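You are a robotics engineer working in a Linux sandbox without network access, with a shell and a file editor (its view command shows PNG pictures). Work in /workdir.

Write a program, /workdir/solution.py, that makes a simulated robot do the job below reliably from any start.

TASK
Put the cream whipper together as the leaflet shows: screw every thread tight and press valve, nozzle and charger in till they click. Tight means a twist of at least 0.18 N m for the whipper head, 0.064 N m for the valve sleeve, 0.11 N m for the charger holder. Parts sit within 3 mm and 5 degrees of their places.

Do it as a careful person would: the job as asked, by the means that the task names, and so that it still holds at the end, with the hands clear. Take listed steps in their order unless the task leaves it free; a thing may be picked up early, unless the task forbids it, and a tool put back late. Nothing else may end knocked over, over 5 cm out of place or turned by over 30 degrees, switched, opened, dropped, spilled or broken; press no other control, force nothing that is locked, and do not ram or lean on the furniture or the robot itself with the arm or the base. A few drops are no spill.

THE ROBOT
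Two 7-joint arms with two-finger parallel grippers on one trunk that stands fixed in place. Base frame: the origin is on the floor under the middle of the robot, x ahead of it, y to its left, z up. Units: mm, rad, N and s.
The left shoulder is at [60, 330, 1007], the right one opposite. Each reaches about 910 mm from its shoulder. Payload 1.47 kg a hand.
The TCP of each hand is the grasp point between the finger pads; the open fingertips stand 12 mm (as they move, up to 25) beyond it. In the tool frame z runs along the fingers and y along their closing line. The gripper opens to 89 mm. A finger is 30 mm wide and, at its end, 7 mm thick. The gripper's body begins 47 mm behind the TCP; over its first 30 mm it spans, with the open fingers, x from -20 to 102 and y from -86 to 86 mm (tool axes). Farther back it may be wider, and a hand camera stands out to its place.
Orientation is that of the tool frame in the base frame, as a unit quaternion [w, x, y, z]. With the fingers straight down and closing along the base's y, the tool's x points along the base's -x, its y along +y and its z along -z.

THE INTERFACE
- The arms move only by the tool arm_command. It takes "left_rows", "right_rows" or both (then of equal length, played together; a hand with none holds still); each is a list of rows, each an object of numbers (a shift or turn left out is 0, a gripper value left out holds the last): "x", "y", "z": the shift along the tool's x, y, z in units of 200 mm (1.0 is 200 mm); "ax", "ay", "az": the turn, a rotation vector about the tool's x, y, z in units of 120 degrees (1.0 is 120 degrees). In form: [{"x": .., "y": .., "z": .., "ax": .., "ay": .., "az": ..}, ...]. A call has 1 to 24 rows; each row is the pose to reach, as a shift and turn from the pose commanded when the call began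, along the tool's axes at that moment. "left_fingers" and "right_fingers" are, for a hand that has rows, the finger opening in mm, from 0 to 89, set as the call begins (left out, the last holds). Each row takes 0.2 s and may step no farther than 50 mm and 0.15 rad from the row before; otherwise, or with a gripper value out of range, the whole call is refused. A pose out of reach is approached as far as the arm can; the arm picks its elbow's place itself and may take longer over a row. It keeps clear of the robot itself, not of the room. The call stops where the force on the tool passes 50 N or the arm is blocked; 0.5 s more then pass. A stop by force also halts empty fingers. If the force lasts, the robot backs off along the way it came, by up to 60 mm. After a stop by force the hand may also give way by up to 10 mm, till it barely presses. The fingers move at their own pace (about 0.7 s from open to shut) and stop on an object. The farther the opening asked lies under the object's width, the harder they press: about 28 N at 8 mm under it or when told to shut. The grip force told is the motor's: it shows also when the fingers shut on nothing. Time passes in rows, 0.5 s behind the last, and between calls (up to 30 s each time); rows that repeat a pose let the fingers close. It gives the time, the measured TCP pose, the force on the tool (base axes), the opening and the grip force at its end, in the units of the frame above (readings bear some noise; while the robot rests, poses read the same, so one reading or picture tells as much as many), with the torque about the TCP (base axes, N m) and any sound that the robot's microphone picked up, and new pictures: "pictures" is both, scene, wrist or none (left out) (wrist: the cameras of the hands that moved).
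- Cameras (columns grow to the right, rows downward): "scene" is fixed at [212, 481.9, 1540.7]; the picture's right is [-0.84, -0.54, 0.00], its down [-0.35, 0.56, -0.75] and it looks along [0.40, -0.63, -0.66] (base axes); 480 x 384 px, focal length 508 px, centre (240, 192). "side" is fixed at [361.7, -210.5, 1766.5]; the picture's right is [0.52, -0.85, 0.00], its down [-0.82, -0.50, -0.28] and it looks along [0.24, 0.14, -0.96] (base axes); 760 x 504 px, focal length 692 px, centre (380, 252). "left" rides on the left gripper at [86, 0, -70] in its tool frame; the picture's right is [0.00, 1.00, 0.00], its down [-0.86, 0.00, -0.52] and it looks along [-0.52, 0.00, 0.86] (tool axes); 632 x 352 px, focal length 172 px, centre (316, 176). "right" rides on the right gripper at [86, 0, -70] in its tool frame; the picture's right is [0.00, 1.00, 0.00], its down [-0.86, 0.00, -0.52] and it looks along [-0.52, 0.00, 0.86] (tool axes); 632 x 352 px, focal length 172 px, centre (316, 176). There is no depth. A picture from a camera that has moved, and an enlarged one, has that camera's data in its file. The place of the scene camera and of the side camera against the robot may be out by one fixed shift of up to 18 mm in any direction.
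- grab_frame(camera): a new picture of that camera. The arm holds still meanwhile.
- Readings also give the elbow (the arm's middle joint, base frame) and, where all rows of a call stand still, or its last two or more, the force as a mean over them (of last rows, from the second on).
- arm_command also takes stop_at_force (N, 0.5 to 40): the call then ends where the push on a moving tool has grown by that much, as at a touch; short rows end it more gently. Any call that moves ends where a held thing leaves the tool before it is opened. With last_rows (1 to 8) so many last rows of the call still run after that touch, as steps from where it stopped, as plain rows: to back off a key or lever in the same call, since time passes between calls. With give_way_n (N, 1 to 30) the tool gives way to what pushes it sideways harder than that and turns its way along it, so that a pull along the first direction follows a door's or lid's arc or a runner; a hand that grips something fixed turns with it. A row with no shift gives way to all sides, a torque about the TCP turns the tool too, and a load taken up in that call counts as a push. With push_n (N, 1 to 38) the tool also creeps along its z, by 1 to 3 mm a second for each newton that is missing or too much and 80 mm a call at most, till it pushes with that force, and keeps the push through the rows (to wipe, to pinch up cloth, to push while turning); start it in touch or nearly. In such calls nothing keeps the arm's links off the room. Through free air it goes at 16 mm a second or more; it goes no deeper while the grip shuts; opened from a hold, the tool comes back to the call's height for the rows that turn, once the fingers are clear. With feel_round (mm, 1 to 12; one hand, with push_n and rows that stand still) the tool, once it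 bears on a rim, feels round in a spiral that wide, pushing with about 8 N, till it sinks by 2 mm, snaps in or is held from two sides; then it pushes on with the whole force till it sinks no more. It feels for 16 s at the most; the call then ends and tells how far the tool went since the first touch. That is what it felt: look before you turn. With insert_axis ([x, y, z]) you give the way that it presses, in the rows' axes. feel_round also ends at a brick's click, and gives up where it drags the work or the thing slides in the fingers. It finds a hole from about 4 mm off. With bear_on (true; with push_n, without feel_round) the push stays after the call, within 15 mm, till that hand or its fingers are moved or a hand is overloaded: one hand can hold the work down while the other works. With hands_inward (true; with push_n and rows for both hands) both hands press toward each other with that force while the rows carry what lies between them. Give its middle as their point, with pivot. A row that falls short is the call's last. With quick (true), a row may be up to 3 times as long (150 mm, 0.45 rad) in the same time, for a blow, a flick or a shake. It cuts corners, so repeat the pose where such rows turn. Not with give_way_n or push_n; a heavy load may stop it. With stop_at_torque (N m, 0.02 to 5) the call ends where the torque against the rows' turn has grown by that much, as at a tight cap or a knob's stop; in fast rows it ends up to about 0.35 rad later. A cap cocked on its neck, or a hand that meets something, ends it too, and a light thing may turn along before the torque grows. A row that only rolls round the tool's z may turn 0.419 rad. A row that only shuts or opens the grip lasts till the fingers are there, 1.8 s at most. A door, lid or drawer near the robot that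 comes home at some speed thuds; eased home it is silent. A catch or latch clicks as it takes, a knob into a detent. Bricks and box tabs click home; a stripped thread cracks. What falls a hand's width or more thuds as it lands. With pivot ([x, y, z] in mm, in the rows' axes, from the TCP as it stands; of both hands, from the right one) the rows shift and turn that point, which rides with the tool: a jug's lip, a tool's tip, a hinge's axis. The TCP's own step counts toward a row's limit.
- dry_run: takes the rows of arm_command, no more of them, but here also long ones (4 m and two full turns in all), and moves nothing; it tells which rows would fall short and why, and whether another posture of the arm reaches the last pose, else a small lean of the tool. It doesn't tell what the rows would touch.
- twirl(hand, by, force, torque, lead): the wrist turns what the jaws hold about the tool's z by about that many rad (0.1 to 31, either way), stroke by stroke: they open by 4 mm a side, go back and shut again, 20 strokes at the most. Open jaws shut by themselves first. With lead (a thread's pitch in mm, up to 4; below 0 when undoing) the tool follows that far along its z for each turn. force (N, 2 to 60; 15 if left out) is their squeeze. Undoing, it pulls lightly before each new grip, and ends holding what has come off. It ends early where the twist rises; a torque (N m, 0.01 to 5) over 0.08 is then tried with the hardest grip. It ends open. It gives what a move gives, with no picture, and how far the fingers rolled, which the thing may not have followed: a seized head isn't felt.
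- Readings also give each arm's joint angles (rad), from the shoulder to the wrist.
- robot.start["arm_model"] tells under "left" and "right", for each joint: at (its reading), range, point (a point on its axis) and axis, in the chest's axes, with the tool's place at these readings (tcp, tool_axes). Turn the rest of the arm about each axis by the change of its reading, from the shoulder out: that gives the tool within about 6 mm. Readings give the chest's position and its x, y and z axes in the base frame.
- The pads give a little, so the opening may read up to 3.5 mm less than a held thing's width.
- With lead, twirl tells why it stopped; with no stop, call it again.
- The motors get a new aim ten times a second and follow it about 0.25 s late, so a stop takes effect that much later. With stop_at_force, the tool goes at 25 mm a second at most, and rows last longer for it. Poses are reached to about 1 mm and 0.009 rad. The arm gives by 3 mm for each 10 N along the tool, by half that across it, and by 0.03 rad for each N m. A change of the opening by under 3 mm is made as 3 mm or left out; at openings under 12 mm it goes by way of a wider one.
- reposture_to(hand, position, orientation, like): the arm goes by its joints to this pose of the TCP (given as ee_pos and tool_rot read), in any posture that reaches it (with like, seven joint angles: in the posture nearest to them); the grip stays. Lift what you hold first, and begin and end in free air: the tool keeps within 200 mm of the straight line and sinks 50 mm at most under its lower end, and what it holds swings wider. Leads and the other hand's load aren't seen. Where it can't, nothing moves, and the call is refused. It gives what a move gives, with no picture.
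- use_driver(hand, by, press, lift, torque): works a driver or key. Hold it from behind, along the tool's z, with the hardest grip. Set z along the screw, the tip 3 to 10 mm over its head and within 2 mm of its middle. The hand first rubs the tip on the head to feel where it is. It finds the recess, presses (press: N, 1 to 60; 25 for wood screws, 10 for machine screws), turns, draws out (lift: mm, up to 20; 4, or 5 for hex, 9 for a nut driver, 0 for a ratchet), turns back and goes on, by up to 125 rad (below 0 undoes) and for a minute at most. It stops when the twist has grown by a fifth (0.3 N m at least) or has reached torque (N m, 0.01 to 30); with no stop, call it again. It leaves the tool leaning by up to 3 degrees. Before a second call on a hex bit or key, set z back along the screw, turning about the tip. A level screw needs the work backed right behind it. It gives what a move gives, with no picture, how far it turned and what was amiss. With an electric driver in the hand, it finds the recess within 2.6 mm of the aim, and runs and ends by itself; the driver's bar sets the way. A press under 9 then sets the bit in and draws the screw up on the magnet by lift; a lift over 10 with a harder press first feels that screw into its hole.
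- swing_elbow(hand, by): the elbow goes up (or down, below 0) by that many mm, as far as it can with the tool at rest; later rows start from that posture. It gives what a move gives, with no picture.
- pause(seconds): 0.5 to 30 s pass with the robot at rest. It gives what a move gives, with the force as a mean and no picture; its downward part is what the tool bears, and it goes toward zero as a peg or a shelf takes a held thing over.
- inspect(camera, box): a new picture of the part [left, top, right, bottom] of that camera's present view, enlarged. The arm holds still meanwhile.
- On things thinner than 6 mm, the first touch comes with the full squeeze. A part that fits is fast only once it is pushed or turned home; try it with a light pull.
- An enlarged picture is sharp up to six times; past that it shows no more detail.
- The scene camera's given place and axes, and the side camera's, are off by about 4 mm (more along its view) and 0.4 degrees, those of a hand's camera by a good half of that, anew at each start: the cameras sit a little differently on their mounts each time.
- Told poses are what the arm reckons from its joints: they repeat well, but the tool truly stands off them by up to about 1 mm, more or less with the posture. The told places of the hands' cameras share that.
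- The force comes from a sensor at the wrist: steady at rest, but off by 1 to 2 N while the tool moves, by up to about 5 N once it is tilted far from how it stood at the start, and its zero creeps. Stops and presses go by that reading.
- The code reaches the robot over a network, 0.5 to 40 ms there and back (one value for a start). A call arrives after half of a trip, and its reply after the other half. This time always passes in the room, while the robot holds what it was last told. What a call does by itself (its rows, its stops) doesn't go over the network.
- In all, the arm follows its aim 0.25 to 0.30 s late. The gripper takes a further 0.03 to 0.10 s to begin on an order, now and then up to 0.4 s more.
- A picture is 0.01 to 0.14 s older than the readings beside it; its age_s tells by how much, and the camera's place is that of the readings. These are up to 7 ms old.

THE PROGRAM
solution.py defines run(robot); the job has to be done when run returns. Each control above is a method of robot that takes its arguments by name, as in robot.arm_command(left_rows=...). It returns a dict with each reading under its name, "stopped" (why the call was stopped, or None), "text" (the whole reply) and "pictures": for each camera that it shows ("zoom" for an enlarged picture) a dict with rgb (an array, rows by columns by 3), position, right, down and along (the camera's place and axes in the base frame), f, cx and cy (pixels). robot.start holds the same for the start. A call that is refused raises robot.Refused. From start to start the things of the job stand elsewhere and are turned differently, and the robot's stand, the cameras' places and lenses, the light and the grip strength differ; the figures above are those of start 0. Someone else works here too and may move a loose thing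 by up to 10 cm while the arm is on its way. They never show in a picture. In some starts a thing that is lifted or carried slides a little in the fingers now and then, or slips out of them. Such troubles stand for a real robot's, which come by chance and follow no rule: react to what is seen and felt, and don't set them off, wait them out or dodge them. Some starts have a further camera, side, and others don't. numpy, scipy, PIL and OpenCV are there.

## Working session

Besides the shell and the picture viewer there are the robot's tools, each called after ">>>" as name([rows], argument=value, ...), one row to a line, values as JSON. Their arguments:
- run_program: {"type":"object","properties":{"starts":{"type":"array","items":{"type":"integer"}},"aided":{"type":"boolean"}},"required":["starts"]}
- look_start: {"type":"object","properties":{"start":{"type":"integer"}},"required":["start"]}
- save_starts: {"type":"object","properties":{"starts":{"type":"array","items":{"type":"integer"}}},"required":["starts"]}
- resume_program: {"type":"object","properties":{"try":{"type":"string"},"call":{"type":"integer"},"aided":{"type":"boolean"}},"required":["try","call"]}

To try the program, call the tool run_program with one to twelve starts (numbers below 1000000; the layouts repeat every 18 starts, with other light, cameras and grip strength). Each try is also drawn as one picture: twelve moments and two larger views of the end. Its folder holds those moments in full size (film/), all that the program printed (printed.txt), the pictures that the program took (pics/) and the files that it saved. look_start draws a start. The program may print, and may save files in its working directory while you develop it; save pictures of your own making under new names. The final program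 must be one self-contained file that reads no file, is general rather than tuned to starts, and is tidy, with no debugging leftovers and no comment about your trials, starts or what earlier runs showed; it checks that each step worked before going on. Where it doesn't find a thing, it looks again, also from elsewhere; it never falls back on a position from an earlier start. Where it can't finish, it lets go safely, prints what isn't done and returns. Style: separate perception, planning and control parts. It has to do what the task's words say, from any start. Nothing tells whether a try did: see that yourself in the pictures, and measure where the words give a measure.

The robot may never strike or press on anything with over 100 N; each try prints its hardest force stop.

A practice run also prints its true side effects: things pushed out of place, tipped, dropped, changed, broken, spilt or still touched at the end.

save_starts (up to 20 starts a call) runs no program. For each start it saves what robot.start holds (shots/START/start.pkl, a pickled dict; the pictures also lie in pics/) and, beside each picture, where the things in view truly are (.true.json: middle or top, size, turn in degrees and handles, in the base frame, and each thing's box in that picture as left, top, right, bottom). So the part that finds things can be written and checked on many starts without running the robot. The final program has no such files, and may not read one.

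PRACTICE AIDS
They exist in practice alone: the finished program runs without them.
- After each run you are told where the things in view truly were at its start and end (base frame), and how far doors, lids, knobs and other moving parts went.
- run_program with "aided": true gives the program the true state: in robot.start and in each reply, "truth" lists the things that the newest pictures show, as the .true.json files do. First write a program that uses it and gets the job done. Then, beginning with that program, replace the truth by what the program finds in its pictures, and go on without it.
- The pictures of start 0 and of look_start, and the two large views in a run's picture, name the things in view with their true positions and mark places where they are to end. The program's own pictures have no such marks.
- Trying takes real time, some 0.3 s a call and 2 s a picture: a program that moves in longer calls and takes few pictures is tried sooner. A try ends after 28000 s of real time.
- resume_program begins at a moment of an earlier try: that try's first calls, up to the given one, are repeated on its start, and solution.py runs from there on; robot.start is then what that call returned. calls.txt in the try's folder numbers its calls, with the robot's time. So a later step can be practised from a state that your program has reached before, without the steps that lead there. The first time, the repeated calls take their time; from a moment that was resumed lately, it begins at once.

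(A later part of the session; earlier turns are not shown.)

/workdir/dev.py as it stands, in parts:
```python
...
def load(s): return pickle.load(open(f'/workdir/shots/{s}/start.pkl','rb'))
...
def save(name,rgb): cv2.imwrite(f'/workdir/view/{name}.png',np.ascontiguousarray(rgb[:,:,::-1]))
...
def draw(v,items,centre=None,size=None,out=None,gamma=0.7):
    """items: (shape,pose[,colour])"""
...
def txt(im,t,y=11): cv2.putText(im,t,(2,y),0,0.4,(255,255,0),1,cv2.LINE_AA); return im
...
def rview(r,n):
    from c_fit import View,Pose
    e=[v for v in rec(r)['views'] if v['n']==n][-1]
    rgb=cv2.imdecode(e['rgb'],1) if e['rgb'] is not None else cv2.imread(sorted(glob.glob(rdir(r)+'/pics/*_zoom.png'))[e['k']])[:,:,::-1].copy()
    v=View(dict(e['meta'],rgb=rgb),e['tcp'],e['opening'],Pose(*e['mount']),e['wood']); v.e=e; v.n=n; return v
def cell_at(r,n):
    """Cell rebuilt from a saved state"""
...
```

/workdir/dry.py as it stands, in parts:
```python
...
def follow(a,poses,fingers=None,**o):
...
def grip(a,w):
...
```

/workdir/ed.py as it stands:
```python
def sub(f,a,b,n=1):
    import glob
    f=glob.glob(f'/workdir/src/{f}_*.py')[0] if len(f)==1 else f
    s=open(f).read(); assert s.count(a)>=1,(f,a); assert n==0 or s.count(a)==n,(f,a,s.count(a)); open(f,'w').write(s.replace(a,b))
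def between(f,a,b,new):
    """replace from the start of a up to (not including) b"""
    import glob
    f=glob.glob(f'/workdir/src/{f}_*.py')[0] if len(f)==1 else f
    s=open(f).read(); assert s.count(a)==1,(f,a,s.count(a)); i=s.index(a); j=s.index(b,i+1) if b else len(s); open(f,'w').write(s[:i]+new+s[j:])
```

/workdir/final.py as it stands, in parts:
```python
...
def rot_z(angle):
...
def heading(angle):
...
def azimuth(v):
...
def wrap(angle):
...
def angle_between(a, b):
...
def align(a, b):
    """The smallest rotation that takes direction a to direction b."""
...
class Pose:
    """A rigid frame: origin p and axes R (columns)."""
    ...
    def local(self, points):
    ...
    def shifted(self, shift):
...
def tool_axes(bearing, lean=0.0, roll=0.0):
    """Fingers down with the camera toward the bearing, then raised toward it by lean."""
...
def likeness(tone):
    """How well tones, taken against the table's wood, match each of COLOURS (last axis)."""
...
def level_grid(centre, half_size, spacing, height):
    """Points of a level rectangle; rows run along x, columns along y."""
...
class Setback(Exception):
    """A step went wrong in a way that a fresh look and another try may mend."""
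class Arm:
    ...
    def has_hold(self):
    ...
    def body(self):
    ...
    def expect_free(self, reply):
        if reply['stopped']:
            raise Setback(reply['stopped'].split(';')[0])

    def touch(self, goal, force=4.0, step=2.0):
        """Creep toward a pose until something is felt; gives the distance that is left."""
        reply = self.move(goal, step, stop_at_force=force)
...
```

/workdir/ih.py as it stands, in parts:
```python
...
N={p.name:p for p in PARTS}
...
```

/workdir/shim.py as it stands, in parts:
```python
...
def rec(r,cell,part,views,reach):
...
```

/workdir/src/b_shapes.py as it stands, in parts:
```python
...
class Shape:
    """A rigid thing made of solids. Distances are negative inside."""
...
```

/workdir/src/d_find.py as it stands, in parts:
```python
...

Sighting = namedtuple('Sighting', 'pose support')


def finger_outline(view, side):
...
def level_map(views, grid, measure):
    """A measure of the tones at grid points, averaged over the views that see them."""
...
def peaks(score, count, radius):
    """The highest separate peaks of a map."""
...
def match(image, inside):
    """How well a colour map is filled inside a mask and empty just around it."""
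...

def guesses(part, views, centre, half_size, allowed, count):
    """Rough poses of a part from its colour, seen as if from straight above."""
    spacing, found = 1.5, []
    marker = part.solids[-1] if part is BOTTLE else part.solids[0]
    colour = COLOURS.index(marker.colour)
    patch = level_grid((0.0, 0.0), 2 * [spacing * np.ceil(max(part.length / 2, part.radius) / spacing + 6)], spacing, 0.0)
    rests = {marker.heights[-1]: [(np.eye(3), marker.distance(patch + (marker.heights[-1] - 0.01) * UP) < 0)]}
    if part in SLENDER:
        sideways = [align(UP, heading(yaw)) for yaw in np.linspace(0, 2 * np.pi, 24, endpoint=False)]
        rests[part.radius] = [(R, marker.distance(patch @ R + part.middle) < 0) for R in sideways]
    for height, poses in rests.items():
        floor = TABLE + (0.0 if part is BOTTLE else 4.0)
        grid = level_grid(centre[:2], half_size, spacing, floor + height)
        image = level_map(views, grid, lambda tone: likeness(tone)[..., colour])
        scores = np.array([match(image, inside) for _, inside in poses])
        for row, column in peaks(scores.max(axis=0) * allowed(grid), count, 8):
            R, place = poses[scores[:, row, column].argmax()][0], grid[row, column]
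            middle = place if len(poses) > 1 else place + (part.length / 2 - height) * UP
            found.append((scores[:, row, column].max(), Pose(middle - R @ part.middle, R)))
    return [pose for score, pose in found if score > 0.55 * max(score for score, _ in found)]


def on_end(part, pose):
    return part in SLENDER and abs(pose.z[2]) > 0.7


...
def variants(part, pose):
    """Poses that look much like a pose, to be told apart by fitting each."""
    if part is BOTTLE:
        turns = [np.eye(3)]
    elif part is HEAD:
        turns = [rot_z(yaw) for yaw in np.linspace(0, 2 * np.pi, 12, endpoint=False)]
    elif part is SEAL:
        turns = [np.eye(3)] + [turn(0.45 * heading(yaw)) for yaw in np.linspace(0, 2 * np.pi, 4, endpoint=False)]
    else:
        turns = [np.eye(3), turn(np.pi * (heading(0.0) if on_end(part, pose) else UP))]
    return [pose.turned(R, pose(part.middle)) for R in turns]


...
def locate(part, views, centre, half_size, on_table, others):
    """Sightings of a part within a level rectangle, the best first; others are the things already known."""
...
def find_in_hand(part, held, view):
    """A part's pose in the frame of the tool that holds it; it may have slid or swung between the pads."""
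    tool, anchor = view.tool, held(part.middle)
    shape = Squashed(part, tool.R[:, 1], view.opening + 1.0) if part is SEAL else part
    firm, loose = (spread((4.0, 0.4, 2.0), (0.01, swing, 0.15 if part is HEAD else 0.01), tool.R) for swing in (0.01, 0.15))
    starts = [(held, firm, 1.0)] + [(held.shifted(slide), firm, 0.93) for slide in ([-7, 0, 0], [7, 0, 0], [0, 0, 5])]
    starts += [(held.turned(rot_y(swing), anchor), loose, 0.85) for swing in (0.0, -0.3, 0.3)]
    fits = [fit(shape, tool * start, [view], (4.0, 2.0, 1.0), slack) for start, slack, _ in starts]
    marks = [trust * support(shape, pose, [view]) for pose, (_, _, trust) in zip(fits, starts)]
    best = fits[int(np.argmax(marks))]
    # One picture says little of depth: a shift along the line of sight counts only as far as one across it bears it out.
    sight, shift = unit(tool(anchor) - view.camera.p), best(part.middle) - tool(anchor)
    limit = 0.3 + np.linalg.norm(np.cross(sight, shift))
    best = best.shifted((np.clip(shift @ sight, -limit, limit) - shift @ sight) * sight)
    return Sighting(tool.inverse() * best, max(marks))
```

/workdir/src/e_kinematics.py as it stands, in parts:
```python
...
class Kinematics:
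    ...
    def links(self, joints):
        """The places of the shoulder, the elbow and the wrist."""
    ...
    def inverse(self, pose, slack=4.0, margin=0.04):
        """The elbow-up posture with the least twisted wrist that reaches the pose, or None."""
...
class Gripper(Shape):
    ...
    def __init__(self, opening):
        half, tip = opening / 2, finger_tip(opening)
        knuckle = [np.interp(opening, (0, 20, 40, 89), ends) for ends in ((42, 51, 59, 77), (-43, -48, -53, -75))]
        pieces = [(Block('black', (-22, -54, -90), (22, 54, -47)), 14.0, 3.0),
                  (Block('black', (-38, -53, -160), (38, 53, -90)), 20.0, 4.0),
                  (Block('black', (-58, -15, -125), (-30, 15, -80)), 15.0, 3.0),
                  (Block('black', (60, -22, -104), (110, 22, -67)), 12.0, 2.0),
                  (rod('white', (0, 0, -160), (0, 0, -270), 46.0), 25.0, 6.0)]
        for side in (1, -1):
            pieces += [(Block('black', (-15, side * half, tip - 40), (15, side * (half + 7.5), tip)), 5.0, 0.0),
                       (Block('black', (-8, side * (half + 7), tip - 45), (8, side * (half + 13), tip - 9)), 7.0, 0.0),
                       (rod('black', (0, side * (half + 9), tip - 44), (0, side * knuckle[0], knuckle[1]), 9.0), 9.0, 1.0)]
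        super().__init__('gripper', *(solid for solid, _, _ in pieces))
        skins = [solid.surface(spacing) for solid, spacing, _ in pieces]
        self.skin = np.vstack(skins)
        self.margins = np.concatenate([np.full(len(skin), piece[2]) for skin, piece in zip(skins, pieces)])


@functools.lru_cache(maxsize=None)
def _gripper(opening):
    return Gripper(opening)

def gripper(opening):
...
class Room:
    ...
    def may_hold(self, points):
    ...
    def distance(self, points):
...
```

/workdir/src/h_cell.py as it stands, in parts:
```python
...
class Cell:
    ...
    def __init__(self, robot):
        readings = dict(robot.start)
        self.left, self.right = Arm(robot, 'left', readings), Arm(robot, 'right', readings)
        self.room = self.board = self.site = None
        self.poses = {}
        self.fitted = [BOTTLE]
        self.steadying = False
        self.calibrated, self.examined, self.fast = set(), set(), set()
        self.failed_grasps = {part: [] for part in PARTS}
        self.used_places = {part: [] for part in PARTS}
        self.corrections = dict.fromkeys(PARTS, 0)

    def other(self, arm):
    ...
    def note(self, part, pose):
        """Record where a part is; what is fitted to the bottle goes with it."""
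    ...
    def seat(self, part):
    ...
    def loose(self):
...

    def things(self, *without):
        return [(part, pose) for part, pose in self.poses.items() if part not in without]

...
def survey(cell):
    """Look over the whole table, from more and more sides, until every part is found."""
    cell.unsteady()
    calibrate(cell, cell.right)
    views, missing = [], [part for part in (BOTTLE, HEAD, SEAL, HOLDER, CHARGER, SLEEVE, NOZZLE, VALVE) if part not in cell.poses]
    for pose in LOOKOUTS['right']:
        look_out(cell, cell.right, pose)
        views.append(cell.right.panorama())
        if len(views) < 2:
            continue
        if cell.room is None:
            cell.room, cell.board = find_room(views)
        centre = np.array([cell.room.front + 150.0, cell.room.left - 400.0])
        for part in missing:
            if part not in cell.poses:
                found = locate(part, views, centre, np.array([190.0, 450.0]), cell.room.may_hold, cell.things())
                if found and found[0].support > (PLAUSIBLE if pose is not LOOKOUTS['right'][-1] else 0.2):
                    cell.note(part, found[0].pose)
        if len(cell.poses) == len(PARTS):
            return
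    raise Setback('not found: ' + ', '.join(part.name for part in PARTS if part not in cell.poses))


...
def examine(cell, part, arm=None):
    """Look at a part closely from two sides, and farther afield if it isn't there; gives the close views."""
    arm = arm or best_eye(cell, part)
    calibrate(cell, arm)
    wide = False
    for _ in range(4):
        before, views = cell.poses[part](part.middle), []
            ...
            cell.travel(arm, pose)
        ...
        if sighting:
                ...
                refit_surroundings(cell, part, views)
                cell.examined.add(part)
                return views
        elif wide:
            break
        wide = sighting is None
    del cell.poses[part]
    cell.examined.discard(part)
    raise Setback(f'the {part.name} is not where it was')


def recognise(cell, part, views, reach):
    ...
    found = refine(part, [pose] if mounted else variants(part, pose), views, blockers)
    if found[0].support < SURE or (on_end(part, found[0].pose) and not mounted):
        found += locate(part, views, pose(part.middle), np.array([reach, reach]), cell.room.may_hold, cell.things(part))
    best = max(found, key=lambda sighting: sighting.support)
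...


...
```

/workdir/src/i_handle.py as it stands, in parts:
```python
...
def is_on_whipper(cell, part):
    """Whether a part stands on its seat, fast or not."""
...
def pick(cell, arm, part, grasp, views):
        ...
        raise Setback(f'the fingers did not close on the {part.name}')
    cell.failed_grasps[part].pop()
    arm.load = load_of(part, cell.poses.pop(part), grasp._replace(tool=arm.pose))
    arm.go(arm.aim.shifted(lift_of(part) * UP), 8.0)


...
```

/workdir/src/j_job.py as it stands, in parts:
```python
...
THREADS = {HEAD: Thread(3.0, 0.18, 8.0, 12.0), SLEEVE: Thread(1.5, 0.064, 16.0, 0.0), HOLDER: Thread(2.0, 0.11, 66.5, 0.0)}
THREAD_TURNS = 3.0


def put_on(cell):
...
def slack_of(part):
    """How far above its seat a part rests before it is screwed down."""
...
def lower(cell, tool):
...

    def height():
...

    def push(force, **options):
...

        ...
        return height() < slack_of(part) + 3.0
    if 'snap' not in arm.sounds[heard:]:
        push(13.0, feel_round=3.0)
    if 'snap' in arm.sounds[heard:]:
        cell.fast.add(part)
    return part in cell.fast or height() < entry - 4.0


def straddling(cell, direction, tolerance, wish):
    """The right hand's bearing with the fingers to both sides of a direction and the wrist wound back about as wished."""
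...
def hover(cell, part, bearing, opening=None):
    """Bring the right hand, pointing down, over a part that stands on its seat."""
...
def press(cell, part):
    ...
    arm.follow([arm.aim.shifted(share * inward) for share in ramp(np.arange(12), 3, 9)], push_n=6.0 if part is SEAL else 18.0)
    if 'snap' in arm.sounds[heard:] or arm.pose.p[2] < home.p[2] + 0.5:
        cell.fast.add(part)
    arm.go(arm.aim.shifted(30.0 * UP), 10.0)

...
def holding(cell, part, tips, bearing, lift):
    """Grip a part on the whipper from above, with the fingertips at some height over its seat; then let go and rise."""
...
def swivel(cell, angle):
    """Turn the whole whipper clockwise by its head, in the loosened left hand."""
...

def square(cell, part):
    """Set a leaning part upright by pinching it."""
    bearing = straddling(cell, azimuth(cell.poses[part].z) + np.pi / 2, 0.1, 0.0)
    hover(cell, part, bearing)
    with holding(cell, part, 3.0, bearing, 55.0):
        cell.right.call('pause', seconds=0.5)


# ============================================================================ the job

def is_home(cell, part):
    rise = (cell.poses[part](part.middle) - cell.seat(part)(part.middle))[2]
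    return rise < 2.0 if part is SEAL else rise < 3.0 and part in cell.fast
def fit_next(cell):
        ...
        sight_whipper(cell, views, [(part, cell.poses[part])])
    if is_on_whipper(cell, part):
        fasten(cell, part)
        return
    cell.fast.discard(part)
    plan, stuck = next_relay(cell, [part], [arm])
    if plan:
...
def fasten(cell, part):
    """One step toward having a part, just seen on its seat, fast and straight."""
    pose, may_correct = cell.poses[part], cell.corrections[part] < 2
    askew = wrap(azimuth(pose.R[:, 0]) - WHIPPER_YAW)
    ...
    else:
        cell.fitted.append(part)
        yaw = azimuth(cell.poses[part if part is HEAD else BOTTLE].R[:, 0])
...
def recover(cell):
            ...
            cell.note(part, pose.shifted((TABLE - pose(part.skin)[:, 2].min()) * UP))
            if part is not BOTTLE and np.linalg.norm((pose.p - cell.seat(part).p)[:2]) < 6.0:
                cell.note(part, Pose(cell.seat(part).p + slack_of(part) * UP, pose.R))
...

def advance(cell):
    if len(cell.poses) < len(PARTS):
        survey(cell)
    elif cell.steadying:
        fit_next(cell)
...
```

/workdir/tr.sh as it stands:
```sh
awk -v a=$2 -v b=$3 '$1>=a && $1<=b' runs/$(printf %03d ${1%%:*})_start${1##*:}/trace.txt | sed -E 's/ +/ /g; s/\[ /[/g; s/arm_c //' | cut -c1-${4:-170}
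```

View /workdir/view/a.png

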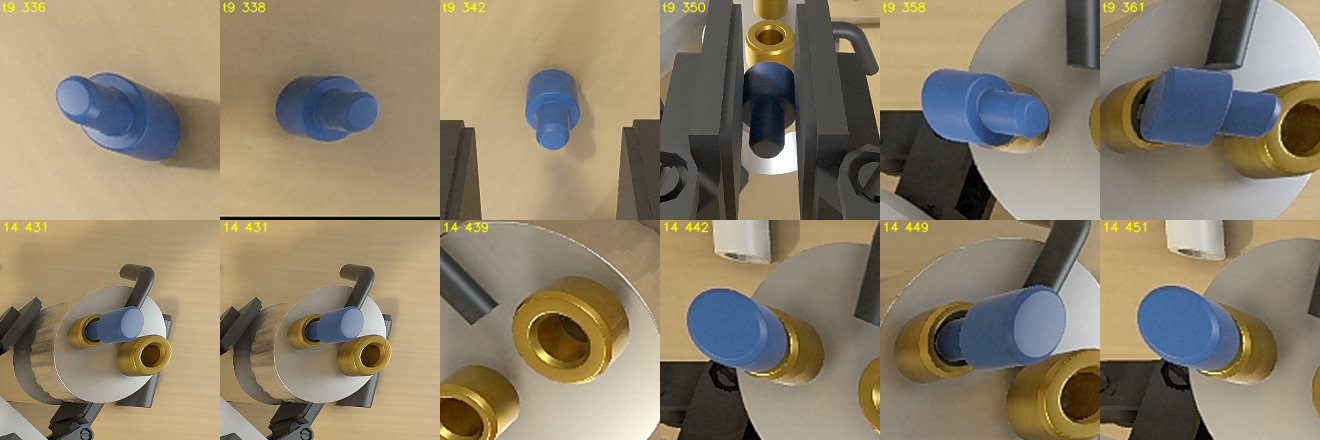

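```bash
cd /workdir; python - <<'E'
import glob,re,collections
D=collections.defaultdict(list)
for d in sorted(glob.glob('runs/03[56]_start*')):
    part=None; sn=[]
    for l in open(d+'/log.txt'):
        m=re.search(r'inhand s(\S+) (\w+)',l)
        if m: part=m[2]; s=m[1]
        m=re.search(r'lower (\w+) off \[(.*)\]',l)
        if m: D[part].append(('' if m[1]=='True' else 'F')+m[2].split()[-1])
        if 'heard' in l: sn.append(part[:3] + ':' + l.split('heard')[1].split()[0]+'@'+re.findall(r"'(\w+)'",l)[0] if part else l.split('heard')[1][:20])
    print(d[5:],' '.join(sn))
for k,v in D.items(): print(k,' '.join(v))
E
./tr.sh 36:7 228 238 150
```

```text
035_start0 val:snap@push noz:snap@push cha:snap@push
035_start1 sea:thud@grip
035_start2 val:snap@push noz:snap@push cha:snap@push
035_start3 val:snap@push noz:snap@push cha:snap@push
035_start4 val:snap@push noz:snap@push cha:snap@push
035_start5 val:snap@push noz:snap@push cha:snap@push
036_start10 val:snap@push noz:snap@push cha:snap@push
036_start11 val:snap@push noz:snap@push cha:snap@push
036_start12 val:snap@push noz:snap@push cha:snap@push
036_start13 
036_start14 
036_start15 val:snap@push noz:snap@push cha:snap@push
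036_start16 val:snap@push noz:snap@push cha:snap@push
036_start17 val:snap@push noz:snap@push cha:snap@push
036_start6 val:snap@push noz:snap@push cha:snap@push
036_start7 
036_start8 
036_start9 
seal 4.8 1.5 2.8 3. 2.4 4.1 2.9 5.6 4. 4.3 5.2 4. 3.9 3.9 F6.6 3.8
head 9.1 9.5 9.1 9. 9.5 9.3 9.8 10.1 9.3 9.3 9.9 9.3 9.2 9.3
valve -2.5 -4.1 -2.7 -2.9 -4.5 -2.7 -3.6 -3. 1.9 -2.8 -2.6 -2.7 -3.5 -2.9
sleeve 3.1 2.7 3. 3.9 3.1 3.6 3.3 F17.5 F7.7 6.7 3.9 3.5 4.1 3.9
nozzle -0.3 -1.5 -1.2 -1.7 -1.6 0.3 -0.3 -1.1 -0.9 -1. -1.1 -0.8
charger -3. -2.8 -3. -2.6 -3.1 -1.8 -1.6 -1.4 -1.4 -2. -1.8 -2.7
holder 5.8 F68.7 F68.4 F69.1 F70.6 F66.9 F67. 5.5 5. 4.9 5.1 5.4 5.9 5.4 5.7 5.3 5.5 5.7
228 362.5 r travel<put_on<fit_next p[537.7 -383.5 959.2] b40 l15 dq0.56 F[0.4 -0.2 0.3] Tz0.000 w27.3/2.9 
231 364.6 r go<put_on<fit_next p[583.6 -345.4 950.4] b40 l15 dq0.51 F[0.3 -0.1 0. ] Tz-0.010 w27.3/2.5 
232 366.8 r touch<lower<put_on p[583.1 -345.5 943. ] b40 l15 dq0.51 F[0.5 -0.1 0.8] Tz0.010 w27.3/3.0 the force on the tool changed by as much as was 
233 367.5 r go<put_on<fit_next p[582.9 -345.3 948.1] b40 l15 dq0.51 F[0.1 -0.2 0.3] Tz0.010 w27.5/3.0 the held thing left the tool 
234 368.9 r go<put_on<fit_next p[583.7 -345.6 959.8] b40 l15 dq0.51 F[0.2 -0.2 0.1] Tz0.000 w25.7/0.0 
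235 370.1 r travel<put_on<fit_next p[537.9 -383.1 959.3] b40 l15 dq0.54 F[-0.1 -0.1 0.2] Tz0.010 w25.7/0.1 
238 373.2 r travel<examine<fit_next p[434.1 -478.7 863.8] b-7 l17 dq0.71 F[0.1 -0.1 0.5] Tz0.010 w25.7/0.1 
```

```bash
cd /workdir; cat > /tmp/e1.py <<'E'
import sys; sys.path.insert(0,'/workdir')
from ed import *
between('d','def guesses(','def on_end(','''def marks_of(part, patch):
    """What shows of a part from straight above: (colour, height, [(axes, mask over a patch), ...]) for each way it rests."""
    if part is HEAD:
        bosses = Shape('bosses', *part.solids[1:3])
        return [('gold', 36.0, [(R, bosses.distance(patch @ R + 36.0 * UP) < 0) for R in map(rot_z, TURNS[:12])])]
    marker = part.solids[-1] if part is BOTTLE else part.solids[0]
    top = marker.heights[-1]
    marks = [(marker.colour, top, [(np.eye(3), marker.distance(patch + (top - 0.01) * UP) < 0)])]
    if part in SLENDER:
        sideways = [align(UP, heading(yaw)) for yaw in TURNS]
        marks.append((marker.colour, part.radius, [(R, marker.distance(patch @ R + part.middle) < 0) for R in sideways]))
    return marks


def guesses(part, views, centre, half_size, allowed, count):
    """Rough poses of a part from its colour, seen as if from straight above."""
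    spacing, found = 1.5, []
    patch = level_grid((0.0, 0.0), 2 * [spacing * np.ceil(max(part.length / 2, part.radius) / spacing + 6)], spacing, 0.0)
    for colour, height, masks in marks_of(part, patch):
        grid = level_grid(centre[:2], half_size, spacing, TABLE + (0.0 if part is BOTTLE else 4.0) + height)
        image = level_map(views, grid, lambda tone: likeness(tone)[..., COLOURS.index(colour)])
        scores = np.array([match(image, inside) for _, inside in masks])
        for row, column in peaks(scores.max(axis=0) * allowed(grid), count, 8):
            R = masks[scores[:, row, column].argmax()][0]
            middle = grid[row, column] + R[2, 2] * (part.length / 2 - height) * UP
            found.append((scores[:, row, column].max(), Pose(middle - R @ part.middle, R)))
    return [pose for score, pose in found if score > 0.55 * max(score for score, _ in found)]


''')
sub('d',"Sighting = namedtuple('Sighting', 'pose support')\n","Sighting = namedtuple('Sighting', 'pose support')\nTURNS = np.linspace(0, 2 * np.pi, 24, endpoint=False)\n")
sub('d',"turns = [rot_z(yaw) for yaw in np.linspace(0, 2 * np.pi, 12, endpoint=False)]","turns = [rot_z(yaw) for yaw in TURNS[::2]]")
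sub('d',"for yaw in np.linspace(0, 2 * np.pi, 4, endpoint=False)]","for yaw in TURNS[::6]]")
E
python /tmp/e1.py; cat > sv.py <<'E'
"""survey eval: python sv.py parts runs..."""
import sys,time,glob
from dev import *
from h_cell import *
import shim
names=sys.argv[1].split(',')
for r in sys.argv[2:]:
  for d in sorted(glob.glob(f'/workdir/runs/{int(r):03d}_start*'),key=lambda d:int(d.split('start')[-1])):
    r=d.split('/')[-1]; R=rec(r)
    ns=[v['n'] for v in R['views'] if v['rgb'] is not None][:2]; V=[rview(r,n) for n in ns]
    st=R['states'][min(k for k in R['states'] if k>0)]; c=cell_at(r,min(k for k in R['states'] if k>0)); T=V[1].e['truth']; out=[]
    centre=np.array([c.room.front+150,c.room.left-400]); known=[]
    for part in (BOTTLE, HEAD, SEAL, HOLDER, CHARGER, SLEEVE, NOZZLE, VALVE):
        if part.name in names or names==['all']:
            t=time.time(); f=locate(part,V,centre,np.array([190.,450.]),c.room.may_hold,known)
            E=[np.linalg.norm(shim.centre(part,s.pose)-T[part.name]['centre']) for s in f]
            other=max([s.support for s,e in zip(f,E) if e>25],default=0)
            out.append('%s e%.0f s%.2f/%.2f'%(part.name[:3],E[0],f[0].support,other) if f else part.name+' NONE')
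            if f: known.append((part,f[0].pose))
        elif part is BOTTLE: known.append((part,c.poses[part]))
    print(r,' '.join(out),flush=True)
E
OMP_NUM_THREADS=1 python sv.py head 35 36
```

```text
035_start0 hea e2 s0.80/0.23
035_start1 hea e3 s0.81/0.00
035_start2 hea e1 s0.79/0.20
035_start3 hea e2 s0.80/0.00
035_start4 hea e2 s0.82/0.19
035_start5 hea e2 s0.77/0.20
036_start6 hea e1 s0.91/0.25
036_start7 hea e4 s0.83/0.26
036_start8 hea e3 s0.72/0.25
036_start9 hea e2 s0.85/0.21
036_start10 hea e1 s0.80/0.25
036_start11 hea e2 s0.79/0.00
036_start12 hea e2 s0.84/0.25
036_start13 hea e6 s0.79/0.20
036_start14 hea e2 s0.79/0.21
036_start15 hea e1 s0.79/0.00
036_start16 hea e2 s0.77/0.18
036_start17 hea e1 s0.79/0.24
```

```bash
cd /workdir; cat > /tmp/e2.py <<'E'
import sys; sys.path.insert(0,'/workdir')
from ed import *
sub('h',"""        self.corrections = dict.fromkeys(PARTS, 0)
""","""        self.empty_places = {part: [] for part in PARTS}
        self.attempts = dict.fromkeys(PARTS, 0)
""")
sub('h',"""    def things(self, *without):""","""    def may_lie(self, part, points):
        \"\"\"Which points are on the table and not where a close look has just missed a part.\"\"\"
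        apart = [np.linalg.norm((points - place)[..., :2], axis=-1) > 30.0 for place in self.empty_places[part]]
        return np.all([self.room.may_hold(points)] + apart, axis=0)

    def things(self, *without):""")
sub('h',"""                found = locate(part, views, centre, np.array([190.0, 450.0]), cell.room.may_hold, cell.things())
""","""                found = locate(part, views, centre, np.array([190.0, 450.0]), functools.partial(cell.may_lie, part),
                               cell.things())
""")
sub('h',"""            return
    raise Setback('not found: '""","""            return
    cell.empty_places = {part: [] for part in PARTS}
    raise Setback('not found: '""")
sub('h',"""                cell.examined.add(part)
                return views
""","""                cell.examined.add(part)
                cell.empty_places[part].clear()
                return views
""")
sub('h',"""    del cell.poses[part]
    cell.examined.discard(part)
""","""    cell.empty_places[part].append(cell.poses.pop(part)(part.middle))
    cell.examined.discard(part)
""")
sub('h',"""    if found[0].support < SURE or (on_end(part, found[0].pose) and not mounted):
""","""    if found[0].support < SURE or not mounted and (on_end(part, found[0].pose) or part not in cell.examined):
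""")
sub('g',"""            raise Setback(reply['stopped'].split(';')[0])
""","""            raise Setback(reply['stopped'].split(';')[0])
        if self.load and not self.has_hold():
            raise Setback(f'the {self.load.part.name} has slipped out of the fingers')
""")
sub('i',"""    cell.failed_grasps[part].pop()
""","""    cell.failed_grasps[part].pop()
    cell.attempts[part] = 0
    cell.fast.discard(part)
""")
between('j','def square(','# =====','''def square(cell, part):
    """Set a leaning part upright by pinching it from above, and push it home in that grip."""
    arm, pose = cell.right, cell.poses[part]
    bearing, heard = straddling(cell, azimuth(pose.z) + np.pi / 2, 0.1, 0.0), len(arm.sounds)
    rise = 0.0 if part in cell.fast else np.clip(pose.p[2] - cell.seat(part).p[2], 0.0, SEATS[part].entry)
    hover(cell, part, bearing)
    with holding(cell, part, rise + PINCH_HEIGHTS[part], bearing, 55.0):
        arm.follow([arm.aim] * 12, push_n=3.0 if part in cell.fast else 14.0)
    note_snap(cell, part, heard)


''')
sub('j',"THREAD_TURNS = 3.0\n","THREAD_TURNS = 3.0\nPINCH_HEIGHTS = {VALVE: 13.0, NOZZLE: 3.0}\n")
sub('j',"""    if 'snap' not in arm.sounds[heard:]:
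        push(13.0, feel_round=3.0)
    if 'snap' in arm.sounds[heard:]:
        cell.fast.add(part)
    return part in cell.fast or height() < entry - 4.0
""","""    if not note_snap(cell, part, heard):
        push(13.0, feel_round=3.0)
    return note_snap(cell, part, heard) or height() < entry - 4.0


def note_snap(cell, part, since):
    \"\"\"Whether a part is fast, which it is once it has been heard to click.\"\"\"
    if 'snap' in cell.right.sounds[since:]:
        cell.fast.add(part)
    return part in cell.fast
""")
sub('j',"""    if 'snap' in arm.sounds[heard:] or arm.pose.p[2] < home.p[2] + 0.5:
        cell.fast.add(part)
""","""    note_snap(cell, part, heard)
""")
sub('j',"""    if is_on_whipper(cell, part):
        fasten(cell, part)
        return
    cell.fast.discard(part)
""","""    if is_on_whipper(cell, part) and (is_home(cell, part) or cell.attempts[part] < 5):
        fasten(cell, part)
        return
""")
between('j',"    pose, may_correct =","        cell.fitted.append(part)","""    cell.attempts[part] += 1
    pose, home = cell.poses[part], is_home(cell, part)
    askew, lean = wrap(azimuth(pose.R[:, 0]) - WHIPPER_YAW), np.degrees(angle_between(pose.z, UP))
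    leaning = part in PINCH_HEIGHTS and lean > 5.0 if not home else part is NOZZLE and lean > 3.2
    if leaning and cell.attempts[part] < 4:
        square(cell, part)
    elif not home:
        (screw if part in THREADS else press)(cell, part)
    elif part is HEAD and abs(askew) > np.radians(28.0) and cell.attempts[part] < 5:
        swivel(cell, askew)
    else:
""")
sub('j',"""def advance(cell):
    if len(cell.poses) < len(PARTS):
        survey(cell)
""","""def search(cell):
    \"\"\"Look for what is missing; the part whose turn it is may have stayed on its seat.\"\"\"
    part = cell.loose()[0]
    if cell.steadying and part not in cell.poses:
        cell.note(part, cell.seat(part).shifted(slack_of(part) * UP))
        with contextlib.suppress(Setback):
            examine(cell, part)
            return
    survey(cell)


def advance(cell):
    if len(cell.poses) < len(PARTS):
        search(cell)
""")
sub('j',"np.linalg.norm((pose.p - cell.seat(part).p)[:2]) < 6.0","np.linalg.norm((pose.p - cell.seat(part).p)[:2]) < 12.0")
E
python /tmp/e2.py; grep -n "corrections" src/*.py shim.py dry.py; python -c "
import sys; sys.path.insert(0,'src'); import j_job"; python lg.py 036 12 | cut -c1-900; python lg.py 036 12 440 560 | grep -v "whipper\|see" | cut -c1-150
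```

```text
== 036_start12
bot0.5 > <#69 STOP stopped in row 10 (right hand): the held thing left the tool ['travel', 'put_down', 'move_bottle']> <#69 !stopped in row 10 (right hand): the held thing left the tool.> <#74 see bottle NONE [72, 74]> bot0.0 > seaL0.0 > val0.1 > sle0.1 > nozL1.4 > noz0.4 > chaL1.2 > hol0.1 > sea0.0 [SE#291] hea0.0 T353 [HE#383] val0.0 [VA#409] sle0.0 <#429 lower False off [ 0.4 -3.1 17.5]> <#437 lower False off [-0.5 0.6 7.7]> T133 [SL#504] noz0.0 [NO#532] cha0.0 <#542 !the fingers met something on their way to the charger.> cha0.3 <#551 !the fingers met something on their way to the charger.> cha0.5 [CH#577] hol0.1 T293 [HO#669] <#676 >> The whipper is together.> <#676 END real 1340s cpu 93s>
== 036_start12
441  inhand s0.67 sleeve at [ 611.2 -356.4 985.2] tilt5 az76 ERR[ 0.2 -1.4 2.2] t0 moved [-0.8 -0. 0.2] 4.7deg 441
445  lower True off [-0.6 -0.3 6.7]
452 SCREW sleeve
496  stroke True 107 97 133
504 >> The sleeve is fitted.
509 PICK right nozzle cost0.0 open31 lean0
513  confirm nozzle at [ 697.4 -120.1 789. ] tilt90 az-0 ERR[ 0.4 -0.1 1. ] t90
517  holds w16.8 f22.4
521  inhand s0.44 nozzle at [ 606.6 -376.7 996.8] tilt0 az75 ERR[ 0.6 -0.7 -1.2] t0 moved [-0.9 0.1 -0.2] 0.0deg 521
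524  heard snap in ['push', 'lower', 'put_on']
524  lower True off [ 0. 0.3 -1.1]
532 >> The nozzle is fitted.
536 PICK right charger cost0.0 open31 lean0
540  confirm charger at [ 617.7 -141.3 789. ] tilt90 az-1 ERR[ 0.7 -0.3 0. ] t90
542 >> Setback: the fingers met something on their way to the charger.
547 PICK right charger cost0.3 open31 lean0
549  confirm charger at [ 617.8 -141.3 789. ] tilt90 az-0 ERR[ 0.8 -0.3 0. ] t90
551 >> Setback: the fingers met something on their way to the charger.
556 PICK right charger cost0.5 open31 lean0
558  confirm charger at [ 617.7 -141.3 789. ] tilt90 az-1 ERR[ 0.7 -0.3 0. ] t90
```

```bash
cd /workdir; ./tr.sh 36:12 538 562 150; ./tr.sh 36:12 420 446 150;  python lg.py 036 12 410 440 | cut -c1-150
```

```text
538 887.0 r grip<spread<pick p[551.3 -57.2 866.9] b19 l17 dq0.09 F[-0.2 0.8 0.4] Tz-0.060 w30.7/0.1 
539 888.6 r travel<pick<fit_next p[620.9 -139.9 851.9] b-0 l0 dq0.14 F[-1.2 3.2 1.1] Tz-0.080 w30.7/0.0 
541 889.5 r go<pick<fit_next p[621.2 -139.6 845.9] b-0 l1 dq0.14 F[0. 6.4 4.1] Tz-0.020 w30.4/0.1 
542 890.5 r touch<pick<fit_next p[621.2 -140.1 844.4] b-0 l1 dq0.14 F[0. 4.7 0.3] Tz-0.010 w30.4/0.0 the force on the tool changed by as much as was a
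543 892.5 r go<get_clear<recover p[621.2 -141.7 895.7] b-0 l0 dq0.14 F[-0.1 0.8 0.2] Tz-0.010 w30.7/0.1 
544 894.2 r travel<examine<fit_next p[551.2 -56.7 869. ] b19 l17 dq0.07 F[0.2 0.7 0.3] Tz-0.040 w30.7/0.0 
546 897.6 r travel<examine<fit_next p[664.6 -266. 982.9] b71 l17 dq0.08 F[0. 1. 0.4] Tz-0.020 w30.7/0.1 
548 901.7 r travel<pick<fit_next p[614.9 -140.6 851.8] b-1 l0 dq0.12 F[-1.1 2.2 0.4] Tz-0.070 w30.7/0.1 
550 902.6 r go<pick<fit_next p[615.4 -140.4 845.3] b-1 l1 dq0.12 F[0.2 3.8 2.6] Tz0.020 w30.7/0.1 
551 903.6 r touch<pick<fit_next p[614.2 -140.8 842.5] b-0 l0 dq0.12 F[-0.4 3.5 -1.6] Tz-0.010 w30.4/0.1 the force on the tool changed by as much as wa
552 905.6 r go<get_clear<recover p[614.9 -142.1 895.7] b-1 l0 dq0.12 F[-0.3 1. 0.1] Tz-0.010 w30.7/0.0 
553 908.4 r travel<examine<fit_next p[550.9 -55.9 867.6] b19 l17 dq0.05 F[0.1 0.8 0.2] Tz-0.050 w30.7/0.1 
555 911.8 r travel<examine<fit_next p[666.2 -265.3 980.5] b71 l17 dq0.11 F[0. 0.6 0.4] Tz-0.020 w30.7/0.1 
557 915.6 r travel<pick<fit_next p[628.1 -140.6 850.6] b-0 l0 dq0.07 F[-0.1 1. 0.2] Tz-0.010 w30.7/0.0 
559 916.6 r go<pick<fit_next p[628.7 -141.4 843.8] b-0 l0 dq0.07 F[-0.4 0.9 0.4] Tz-0.020 w30.7/0.2 
560 919.8 r touch<pick<fit_next p[628.4 -141.4 805.8] b-0 l0 dq0.10 F[-0.3 0.8 0.4] Tz-0.020 w30.7/0.0 
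561 921.0 r grip<pick<fit_next p[628.3 -141.4 806.9] b-0 l0 dq0.10 F[-0.3 0.9 0.5] Tz-0.010 w17.6/24.7 
562 922.2 r go<pick<fit_next p[628. -141.4 830.8] b-0 l0 dq0.11 F[-0.1 0.8 -0.4] Tz-0.020 w17.6/24.4 
420 655.7 r grip<pick<fit_next p[604.4 -82.8 807.3] b0 l0 dq0.01 F[-0.4 0.5 0.2] Tz-0.010 w21.6/23.8 
421 656.9 r go<pick<fit_next p[604. -82.9 831.3] b0 l0 dq0.01 F[-0.4 0.4 0.3] Tz-0.020 w21.6/23.6 
422 665.3 r travel<put_on<fit_next p[737.9 -366.5 859.4] b49 l47 dq0.46 F[-0.4 0.7 0.3] Tz-0.060 w21.6/23.2 
423 669.7 r travel<put_on<fit_next p[601.8 -392.3 994.3] b75 l90 dq0.93 F[-0.8 0.6 1. ] Tz-0.120 w21.6/23.0 
426 672.2 r go<put_on<fit_next p[626.1 -302.8 994.5] b75 l66 dq0.95 F[-2. -2. 3.9] Tz-0.100 w21.6/22.2 
427 673.3 r touch<lower<put_on p[625.9 -301.9 994.4] b75 l66 dq0.95 F[-0.5 0.9 0.6] Tz-0.090 w21.6/22.9 the force on the tool changed by as much as wa
428 679.7 r push<lower<put_on p[626.3 -303.9 979.1] b75 l67 dq0.93 F[-0.4 1.7 1.8] Tz-0.090 w21.6/22.9 it sank and bears again, or is held from two si
429 680.8 r touch<lower<put_on p[626.3 -303.8 979.1] b75 l67 dq0.93 F[-0.5 1.1 1.3] Tz-0.090 w21.6/22.6 the force on the tool changed by as much as wa
430 682.4 r go<put_on<fit_next p[626.4 -303.5 1001.6] b75 l67 dq0.95 F[-0.3 0.8 0.6] Tz-0.070 w21.6/22.5 
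431 683.8 r travel<put_on<fit_next p[604.8 -380.2 1001.9] b75 l66 dq0.89 F[-0.3 1.1 0.6] Tz-0.070 w21.6/22.5 
434 686.3 r go<put_on<fit_next p[628.9 -293. 998.7] b75 l51 dq0.89 F[-0.4 0.8 0.6] Tz-0.070 w21.6/22.8 
435 690.6 r touch<lower<put_on p[628.5 -293. 975.5] b75 l51 dq0.88 F[-0.6 0.6 0.8] Tz-0.060 w21.6/22.5 the force on the tool changed by as much as was
436 707.8 r push<lower<put_on p[628.1 -292.3 975.1] b74 l51 dq0.87 F[0.5 -1. 7.1] Tz-0.080 w21.6/23.2 [[-0.7, 0.6, -0.3]]
437 709.0 r touch<lower<put_on p[628. -292.2 975.2] b75 l51 dq0.87 F[0.9 -0.6 0.1] Tz-0.080 w21.6/22.1 the force on the tool changed by as much as was
438 711.0 r go<put_on<fit_next p[626.3 -291.3 1007.4] b75 l51 dq0.88 F[-0.4 0.8 0.5] Tz-0.080 w21.6/23.2 
439 712.2 r travel<put_on<fit_next p[610.7 -359.4 1007.4] b76 l51 dq0.82 F[-0.4 0.8 0.5] Tz-0.060 w21.6/22.9 
442 714.3 r go<put_on<fit_next p[626.8 -292.4 998.6] b76 l56 dq0.87 F[-0.4 1. 0.5] Tz-0.080 w21.6/23.3 
443 716.0 r touch<lower<put_on p[627. -293.5 993.5] b76 l55 dq0.87 F[-0.4 0.6 0.7] Tz-0.090 w21.6/22.9 the force on the tool changed by as much as was
444 721.6 r push<lower<put_on p[627.1 -293.4 974.6] b76 l55 dq0.85 F[0.1 -0.1 1.1] Tz-0.070 w21.6/22.9 it sank and bears again, or is held from two si
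445 722.8 r touch<lower<put_on p[627.2 -293.5 974.6] b76 l55 dq0.85 F[0. 0.4 0.9] Tz-0.060 w21.6/22.9 the force on the tool changed by as much as was 
446 723.8 r grip<let_go<put_on p[627.2 -293.5 974.5] b76 l55 dq0.85 F[-0.4 1. 0.4] Tz-0.080 w33.6/0.1 
== 036_start12
413  see sleeve at [596.7 -83.1 791. ] tilt90 az0 ERR[-0.3 -1.1 0. ] t90 s0.68 [411, 413]
413 PICK right sleeve cost0.0 open35 lean0
417  confirm sleeve at [596.7 -83. 791. ] tilt90 az1 ERR[-0.3 -1. -0. ] t90
421  holds w21.6 f23.6
424  whipper s0.26 head at [ 633.3 -307.9 920.1] tilt0 az-105 ERR[ 0.3 -0.9 0.1] t0 dyaw-1
425  inhand s0.30 sleeve at [ 605.9 -376.6 984.5] tilt24 az75 ERR[-1.1 -4.6 6.5] t64 moved [-2. -0. -0.1] 24.1deg 425
429  lower False off [ 0.4 -3.1 17.5]
432  whipper s0.68 head at [ 634. -307.3 920.1] tilt0 az-105 ERR[-0. -0.3 0.1] t0 dyaw-1
433  inhand s0.62 sleeve at [ 607.2 -371.5 982.1] tilt15 az75 ERR[ 0.2 -1.5 3.1] t14 moved [-4.7 -0. -0. ] 15.3deg 433
437  lower False off [-0.5 0.6 7.7]
440  whipper s0.77 head at [ 633.6 -306.3 920.1] tilt0 az-105 ERR[-0.4 -0.3 0.1] t0 dyaw-1
```

```bash
cd /workdir; cat ih.py; python - <<'E'
from dev import *
from j_job import *
c=cell_at('036_start12',536)
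tool=Pose([621.2,-141.3,845.9],tool_axes(0.))
g=gripper(31); pts=tool(g.skin)
for sh,po in c.left.body()+c.things(CHARGER):
    d=sh.distance(po.local(pts)); i=d.argmin(); print(sh.name,'%.1f'%d[i],g.skin[i],po.local(pts[i]))
print(c.left.pose.p,c.left.pose.z,c.left.kinematics.links(c.left.joints),c.right.kinematics.links(c.right.kinematics.inverse(tool)))
E
ls runs/036_start12/film; cat runs/036_start12/calls.txt | sed -n 540,543p | cut -c1-200
```

```text
"""in-hand evaluation over recorded runs: python ih.py part runs..."""
import sys,glob,os
from dev import *
from j_job import *
N={p.name:p for p in PARTS}
def cases(runs,names):
    for r in runs:
        for d in sorted(glob.glob(f'/workdir/runs/{int(r):03d}_start*')):
            d=os.path.basename(d)
            if not os.path.exists(f'/workdir/runs/{d}/dev.pkl'): continue
            for e in rec(d)['views']:
                if e['who']=='sight_load' and e['load'][0] in names: yield d,rview(d,e['n'])
if __name__=='__main__':
    ims=[]
    for d,v in cases(sys.argv[2:],sys.argv[1].split(',')):
        part=N[v.e['load'][0]]; held=Pose(*v.e['load'][1:]); T=v.e['truth'][part.name]; m=part.middle+([0,9,6] if part is HEAD else 0)
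        t=v.tool.local(np.array(T['centre'],float)); s=find_in_hand(part,held,v)
        print(d[1:].replace('_start',':'),v.n,part.name,'pred',(held(m)-t).round(1),'seen',(s.pose(m)-t).round(1),'s%.2f'%s.support,'t',T['tilt'])
        c=v.tool(held(part.middle)); ims.append(draw(v,[(part,v.tool*s.pose)],c,max(60,1.6*part.length)*v.f/v.camera.local(c)[2],250,.6))
    save('a',grid(ims[:12],4))
gripper 4.7 [ -0.   61.8 -44.4] [  3.7  77.9 -55.5]
arm 68.2 [-58.  15. -80.] [ 563.2 -156.3  925.9]
bottle 76.3 [ -0.   61.8 -44.4] [-97.9 -26.9 110.2]
holder 55.5 [15.  23.  24.7] [-61.5 -27.8  73. ]
seal 87.0 [ -0.   61.8 -44.4] [-97.9 -26.9 -17.8]
head 74.2 [ -0.   61.8 -44.4] [-97.9 -26.9  -9.8]
valve 89.0 [   0.    53.  -107.5] [-90.5 -28.9  23.3]
sleeve 82.7 [ 11.  54. -90.] [-92.  -17.9   7.8]
nozzle 86.0 [   0.   53. -125.] [-90.5 -28.9  14.8]
[ 618.1 -297.3  873.3] [ 0.8 -0.5 -0.4] [array([  60. ,  329.9, 1007. ]), array([ 201.7,   73. , 1057.4]), array([ 388.6, -183.4,  906.8])] [array([  60. , -330.1, 1007. ]), array([ 244. , -268.2, 1232.7]), array([ 549.2, -165.5, 1092.7])]
00_0s.png
01_53s.png
02_90s.png
03_127s.png
04_191s.png
05_271s.png
06_378s.png
07_521s.png
08_722s.png
09_846s.png
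10_995s.png
11_1123s.png
540 888.6 s inspect
541 889.5 s arm_command
542 890.5 s arm_command
543 892.5 s arm_command
```

```bash
cd /workdir; OMP_NUM_THREADS=1 python ih.py valve,sleeve,nozzle,charger,holder,head,seal 35 36 > /tmp/ih0.txt; cat > /tmp/e3.py <<'E'
import sys; sys.path.insert(0,'/workdir')
from ed import *
sub('e',"""for skin, piece in zip(skins, pieces)])
""","""for skin, piece in zip(skins, pieces)])

    def distance(self, points):
        \"\"\"As an obstacle, the hand is given a berth.\"\"\"
        return super().distance(points) - 9.0
""")
sub('d',"for swing in (0.0, -0.3, 0.3)]","for swing in np.linspace(-1.4, 1.4, 9)]")
E
python /tmp/e3.py; OMP_NUM_THREADS=1 python ih.py valve,sleeve,nozzle,charger,holder,head,seal 35 36 > /tmp/ih1.txt; diff /tmp/ih0.txt /tmp/ih1.txt; python - <<'E'
import re,collections
D=collections.defaultdict(list)
for l in open('/tmp/ih1.txt'):
    m=re.search(r' (\w+) pred.* s(\S+) t',l); D[m[1]].append(m[2][1:])
for k,v in D.items(): print(k,' '.join(sorted(v)))
E
```

```text
20c20
< 35:2 650 holder pred [-1.2 -0.1  3. ] seen [-1.4 -0.1  3.2] s0.46 t 180
---
> 35:2 650 holder pred [-1.2 -0.1  3. ] seen [-2.9 -0.1  1.7] s0.47 t 180
60,61c60,61
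< 36:12 425 sleeve pred [ 8.6  0.1 -4.6] seen [ 6.6  0.1 -4.7] s0.30 t 64
< 36:12 433 sleeve pred [ 7.   0.6 -2.6] seen [ 2.3  0.6 -2.6] s0.62 t 14
---
> 36:12 425 sleeve pred [ 8.6  0.1 -4.6] seen [ 5.4  0.1 -4.9] s0.37 t 64
> 36:12 433 sleeve pred [ 7.   0.6 -2.6] seen [ 3.2  0.6 -2.7] s0.64 t 14
68c68
< 36:14 431 valve pred [ 0.1 -0.3  0.6] seen [-10.4  -0.4  -0.3] s0.45 t 2
---
> 36:14 431 valve pred [ 0.1 -0.3  0.6] seen [ 2.5 -0.3  1.3] s0.55 t 2
seal .13 .23 .93 .93 .94 .94 .94 .94 .94 .94 .94 .94 .96 .96 .96 .96 .96
head .19 .65 .67 .67 .69 .71 .74 .74 .75 .76 .76 .76 .78 .83
valve .55 .57 .57 .57 .58 .59 .61 .63 .63 .64 .66 .66 .70 .74
sleeve .24 .37 .47 .48 .48 .49 .51 .51 .51 .52 .53 .55 .59 .64 .67
nozzle .32 .42 .44 .45 .46 .51 .53 .56 .59 .61 .63 .68
charger .70 .71 .76 .77 .78 .78 .81 .83 .84 .86 .90 .93
holder .46 .47 .51 .52 .52 .52 .56 .56 .57 .58 .58 .59 .61 .61 .61 .62 .63 .65
```

```bash
cd /workdir; sed -i "s/sorted(glob.glob(rdir(r)+'\/pics\/\*_zoom.png'))/sorted(glob.glob(rdir(r)+'\/pics\/*_zoom.png'),key=lambda f:int(f.split('\/')[-1].split('_')[0]))/" dev.py; grep -E "s0\.[123]" /tmp/ih1.txt; python - <<'E'
from dev import *
from j_job import *
import ih,re
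ims=[]
for l in open('/tmp/ih1.txt'):
    if re.search(r's0\.[123]',l) or l.startswith('36:14 431'):
        r,n=l.split()[:2]; r='0'+r.replace(':','_start'); v=rview(r,int(n))
        part=ih.N[v.e['load'][0]]; held=Pose(*v.e['load'][1:]); s=find_in_hand(part,held,v)
        c=v.tool(held(part.middle)); ims.append(txt(draw(v,[(part,v.tool*s.pose)],c,max(60,1.6*part.length)*v.f/v.camera.local(c)[2],300,.6),'%s %s s%.2f %.0f'%(r,n,s.support,np.degrees(angle_between(s.pose.z,held.z)))))
save('a',grid(ims,4))
E
```

```text
35:3 456 nozzle pred [0.  0.5 0.3] seen [-0.6  0.8  0.5] s0.32 t 1
36:12 425 sleeve pred [ 8.6  0.1 -4.6] seen [ 5.4  0.1 -4.9] s0.37 t 64
36:14 307 seal pred [-0.1 -0.3 -0.3] seen [-7.7 -0.5 -1.2] s0.23 t 0
36:14 329 head pred [-0.9  0.1  0. ] seen [-3.1  0.   0.2] s0.19 t 0
36:7 237 seal pred [-63.6  -1.4  -6.9] seen [-54.2  -1.4  -6.8] s0.13 t 0
36:9 802 sleeve pred [  1.4   0.4 -13.1] seen [  6.7   0.4 -12.7] s0.24 t 63
```

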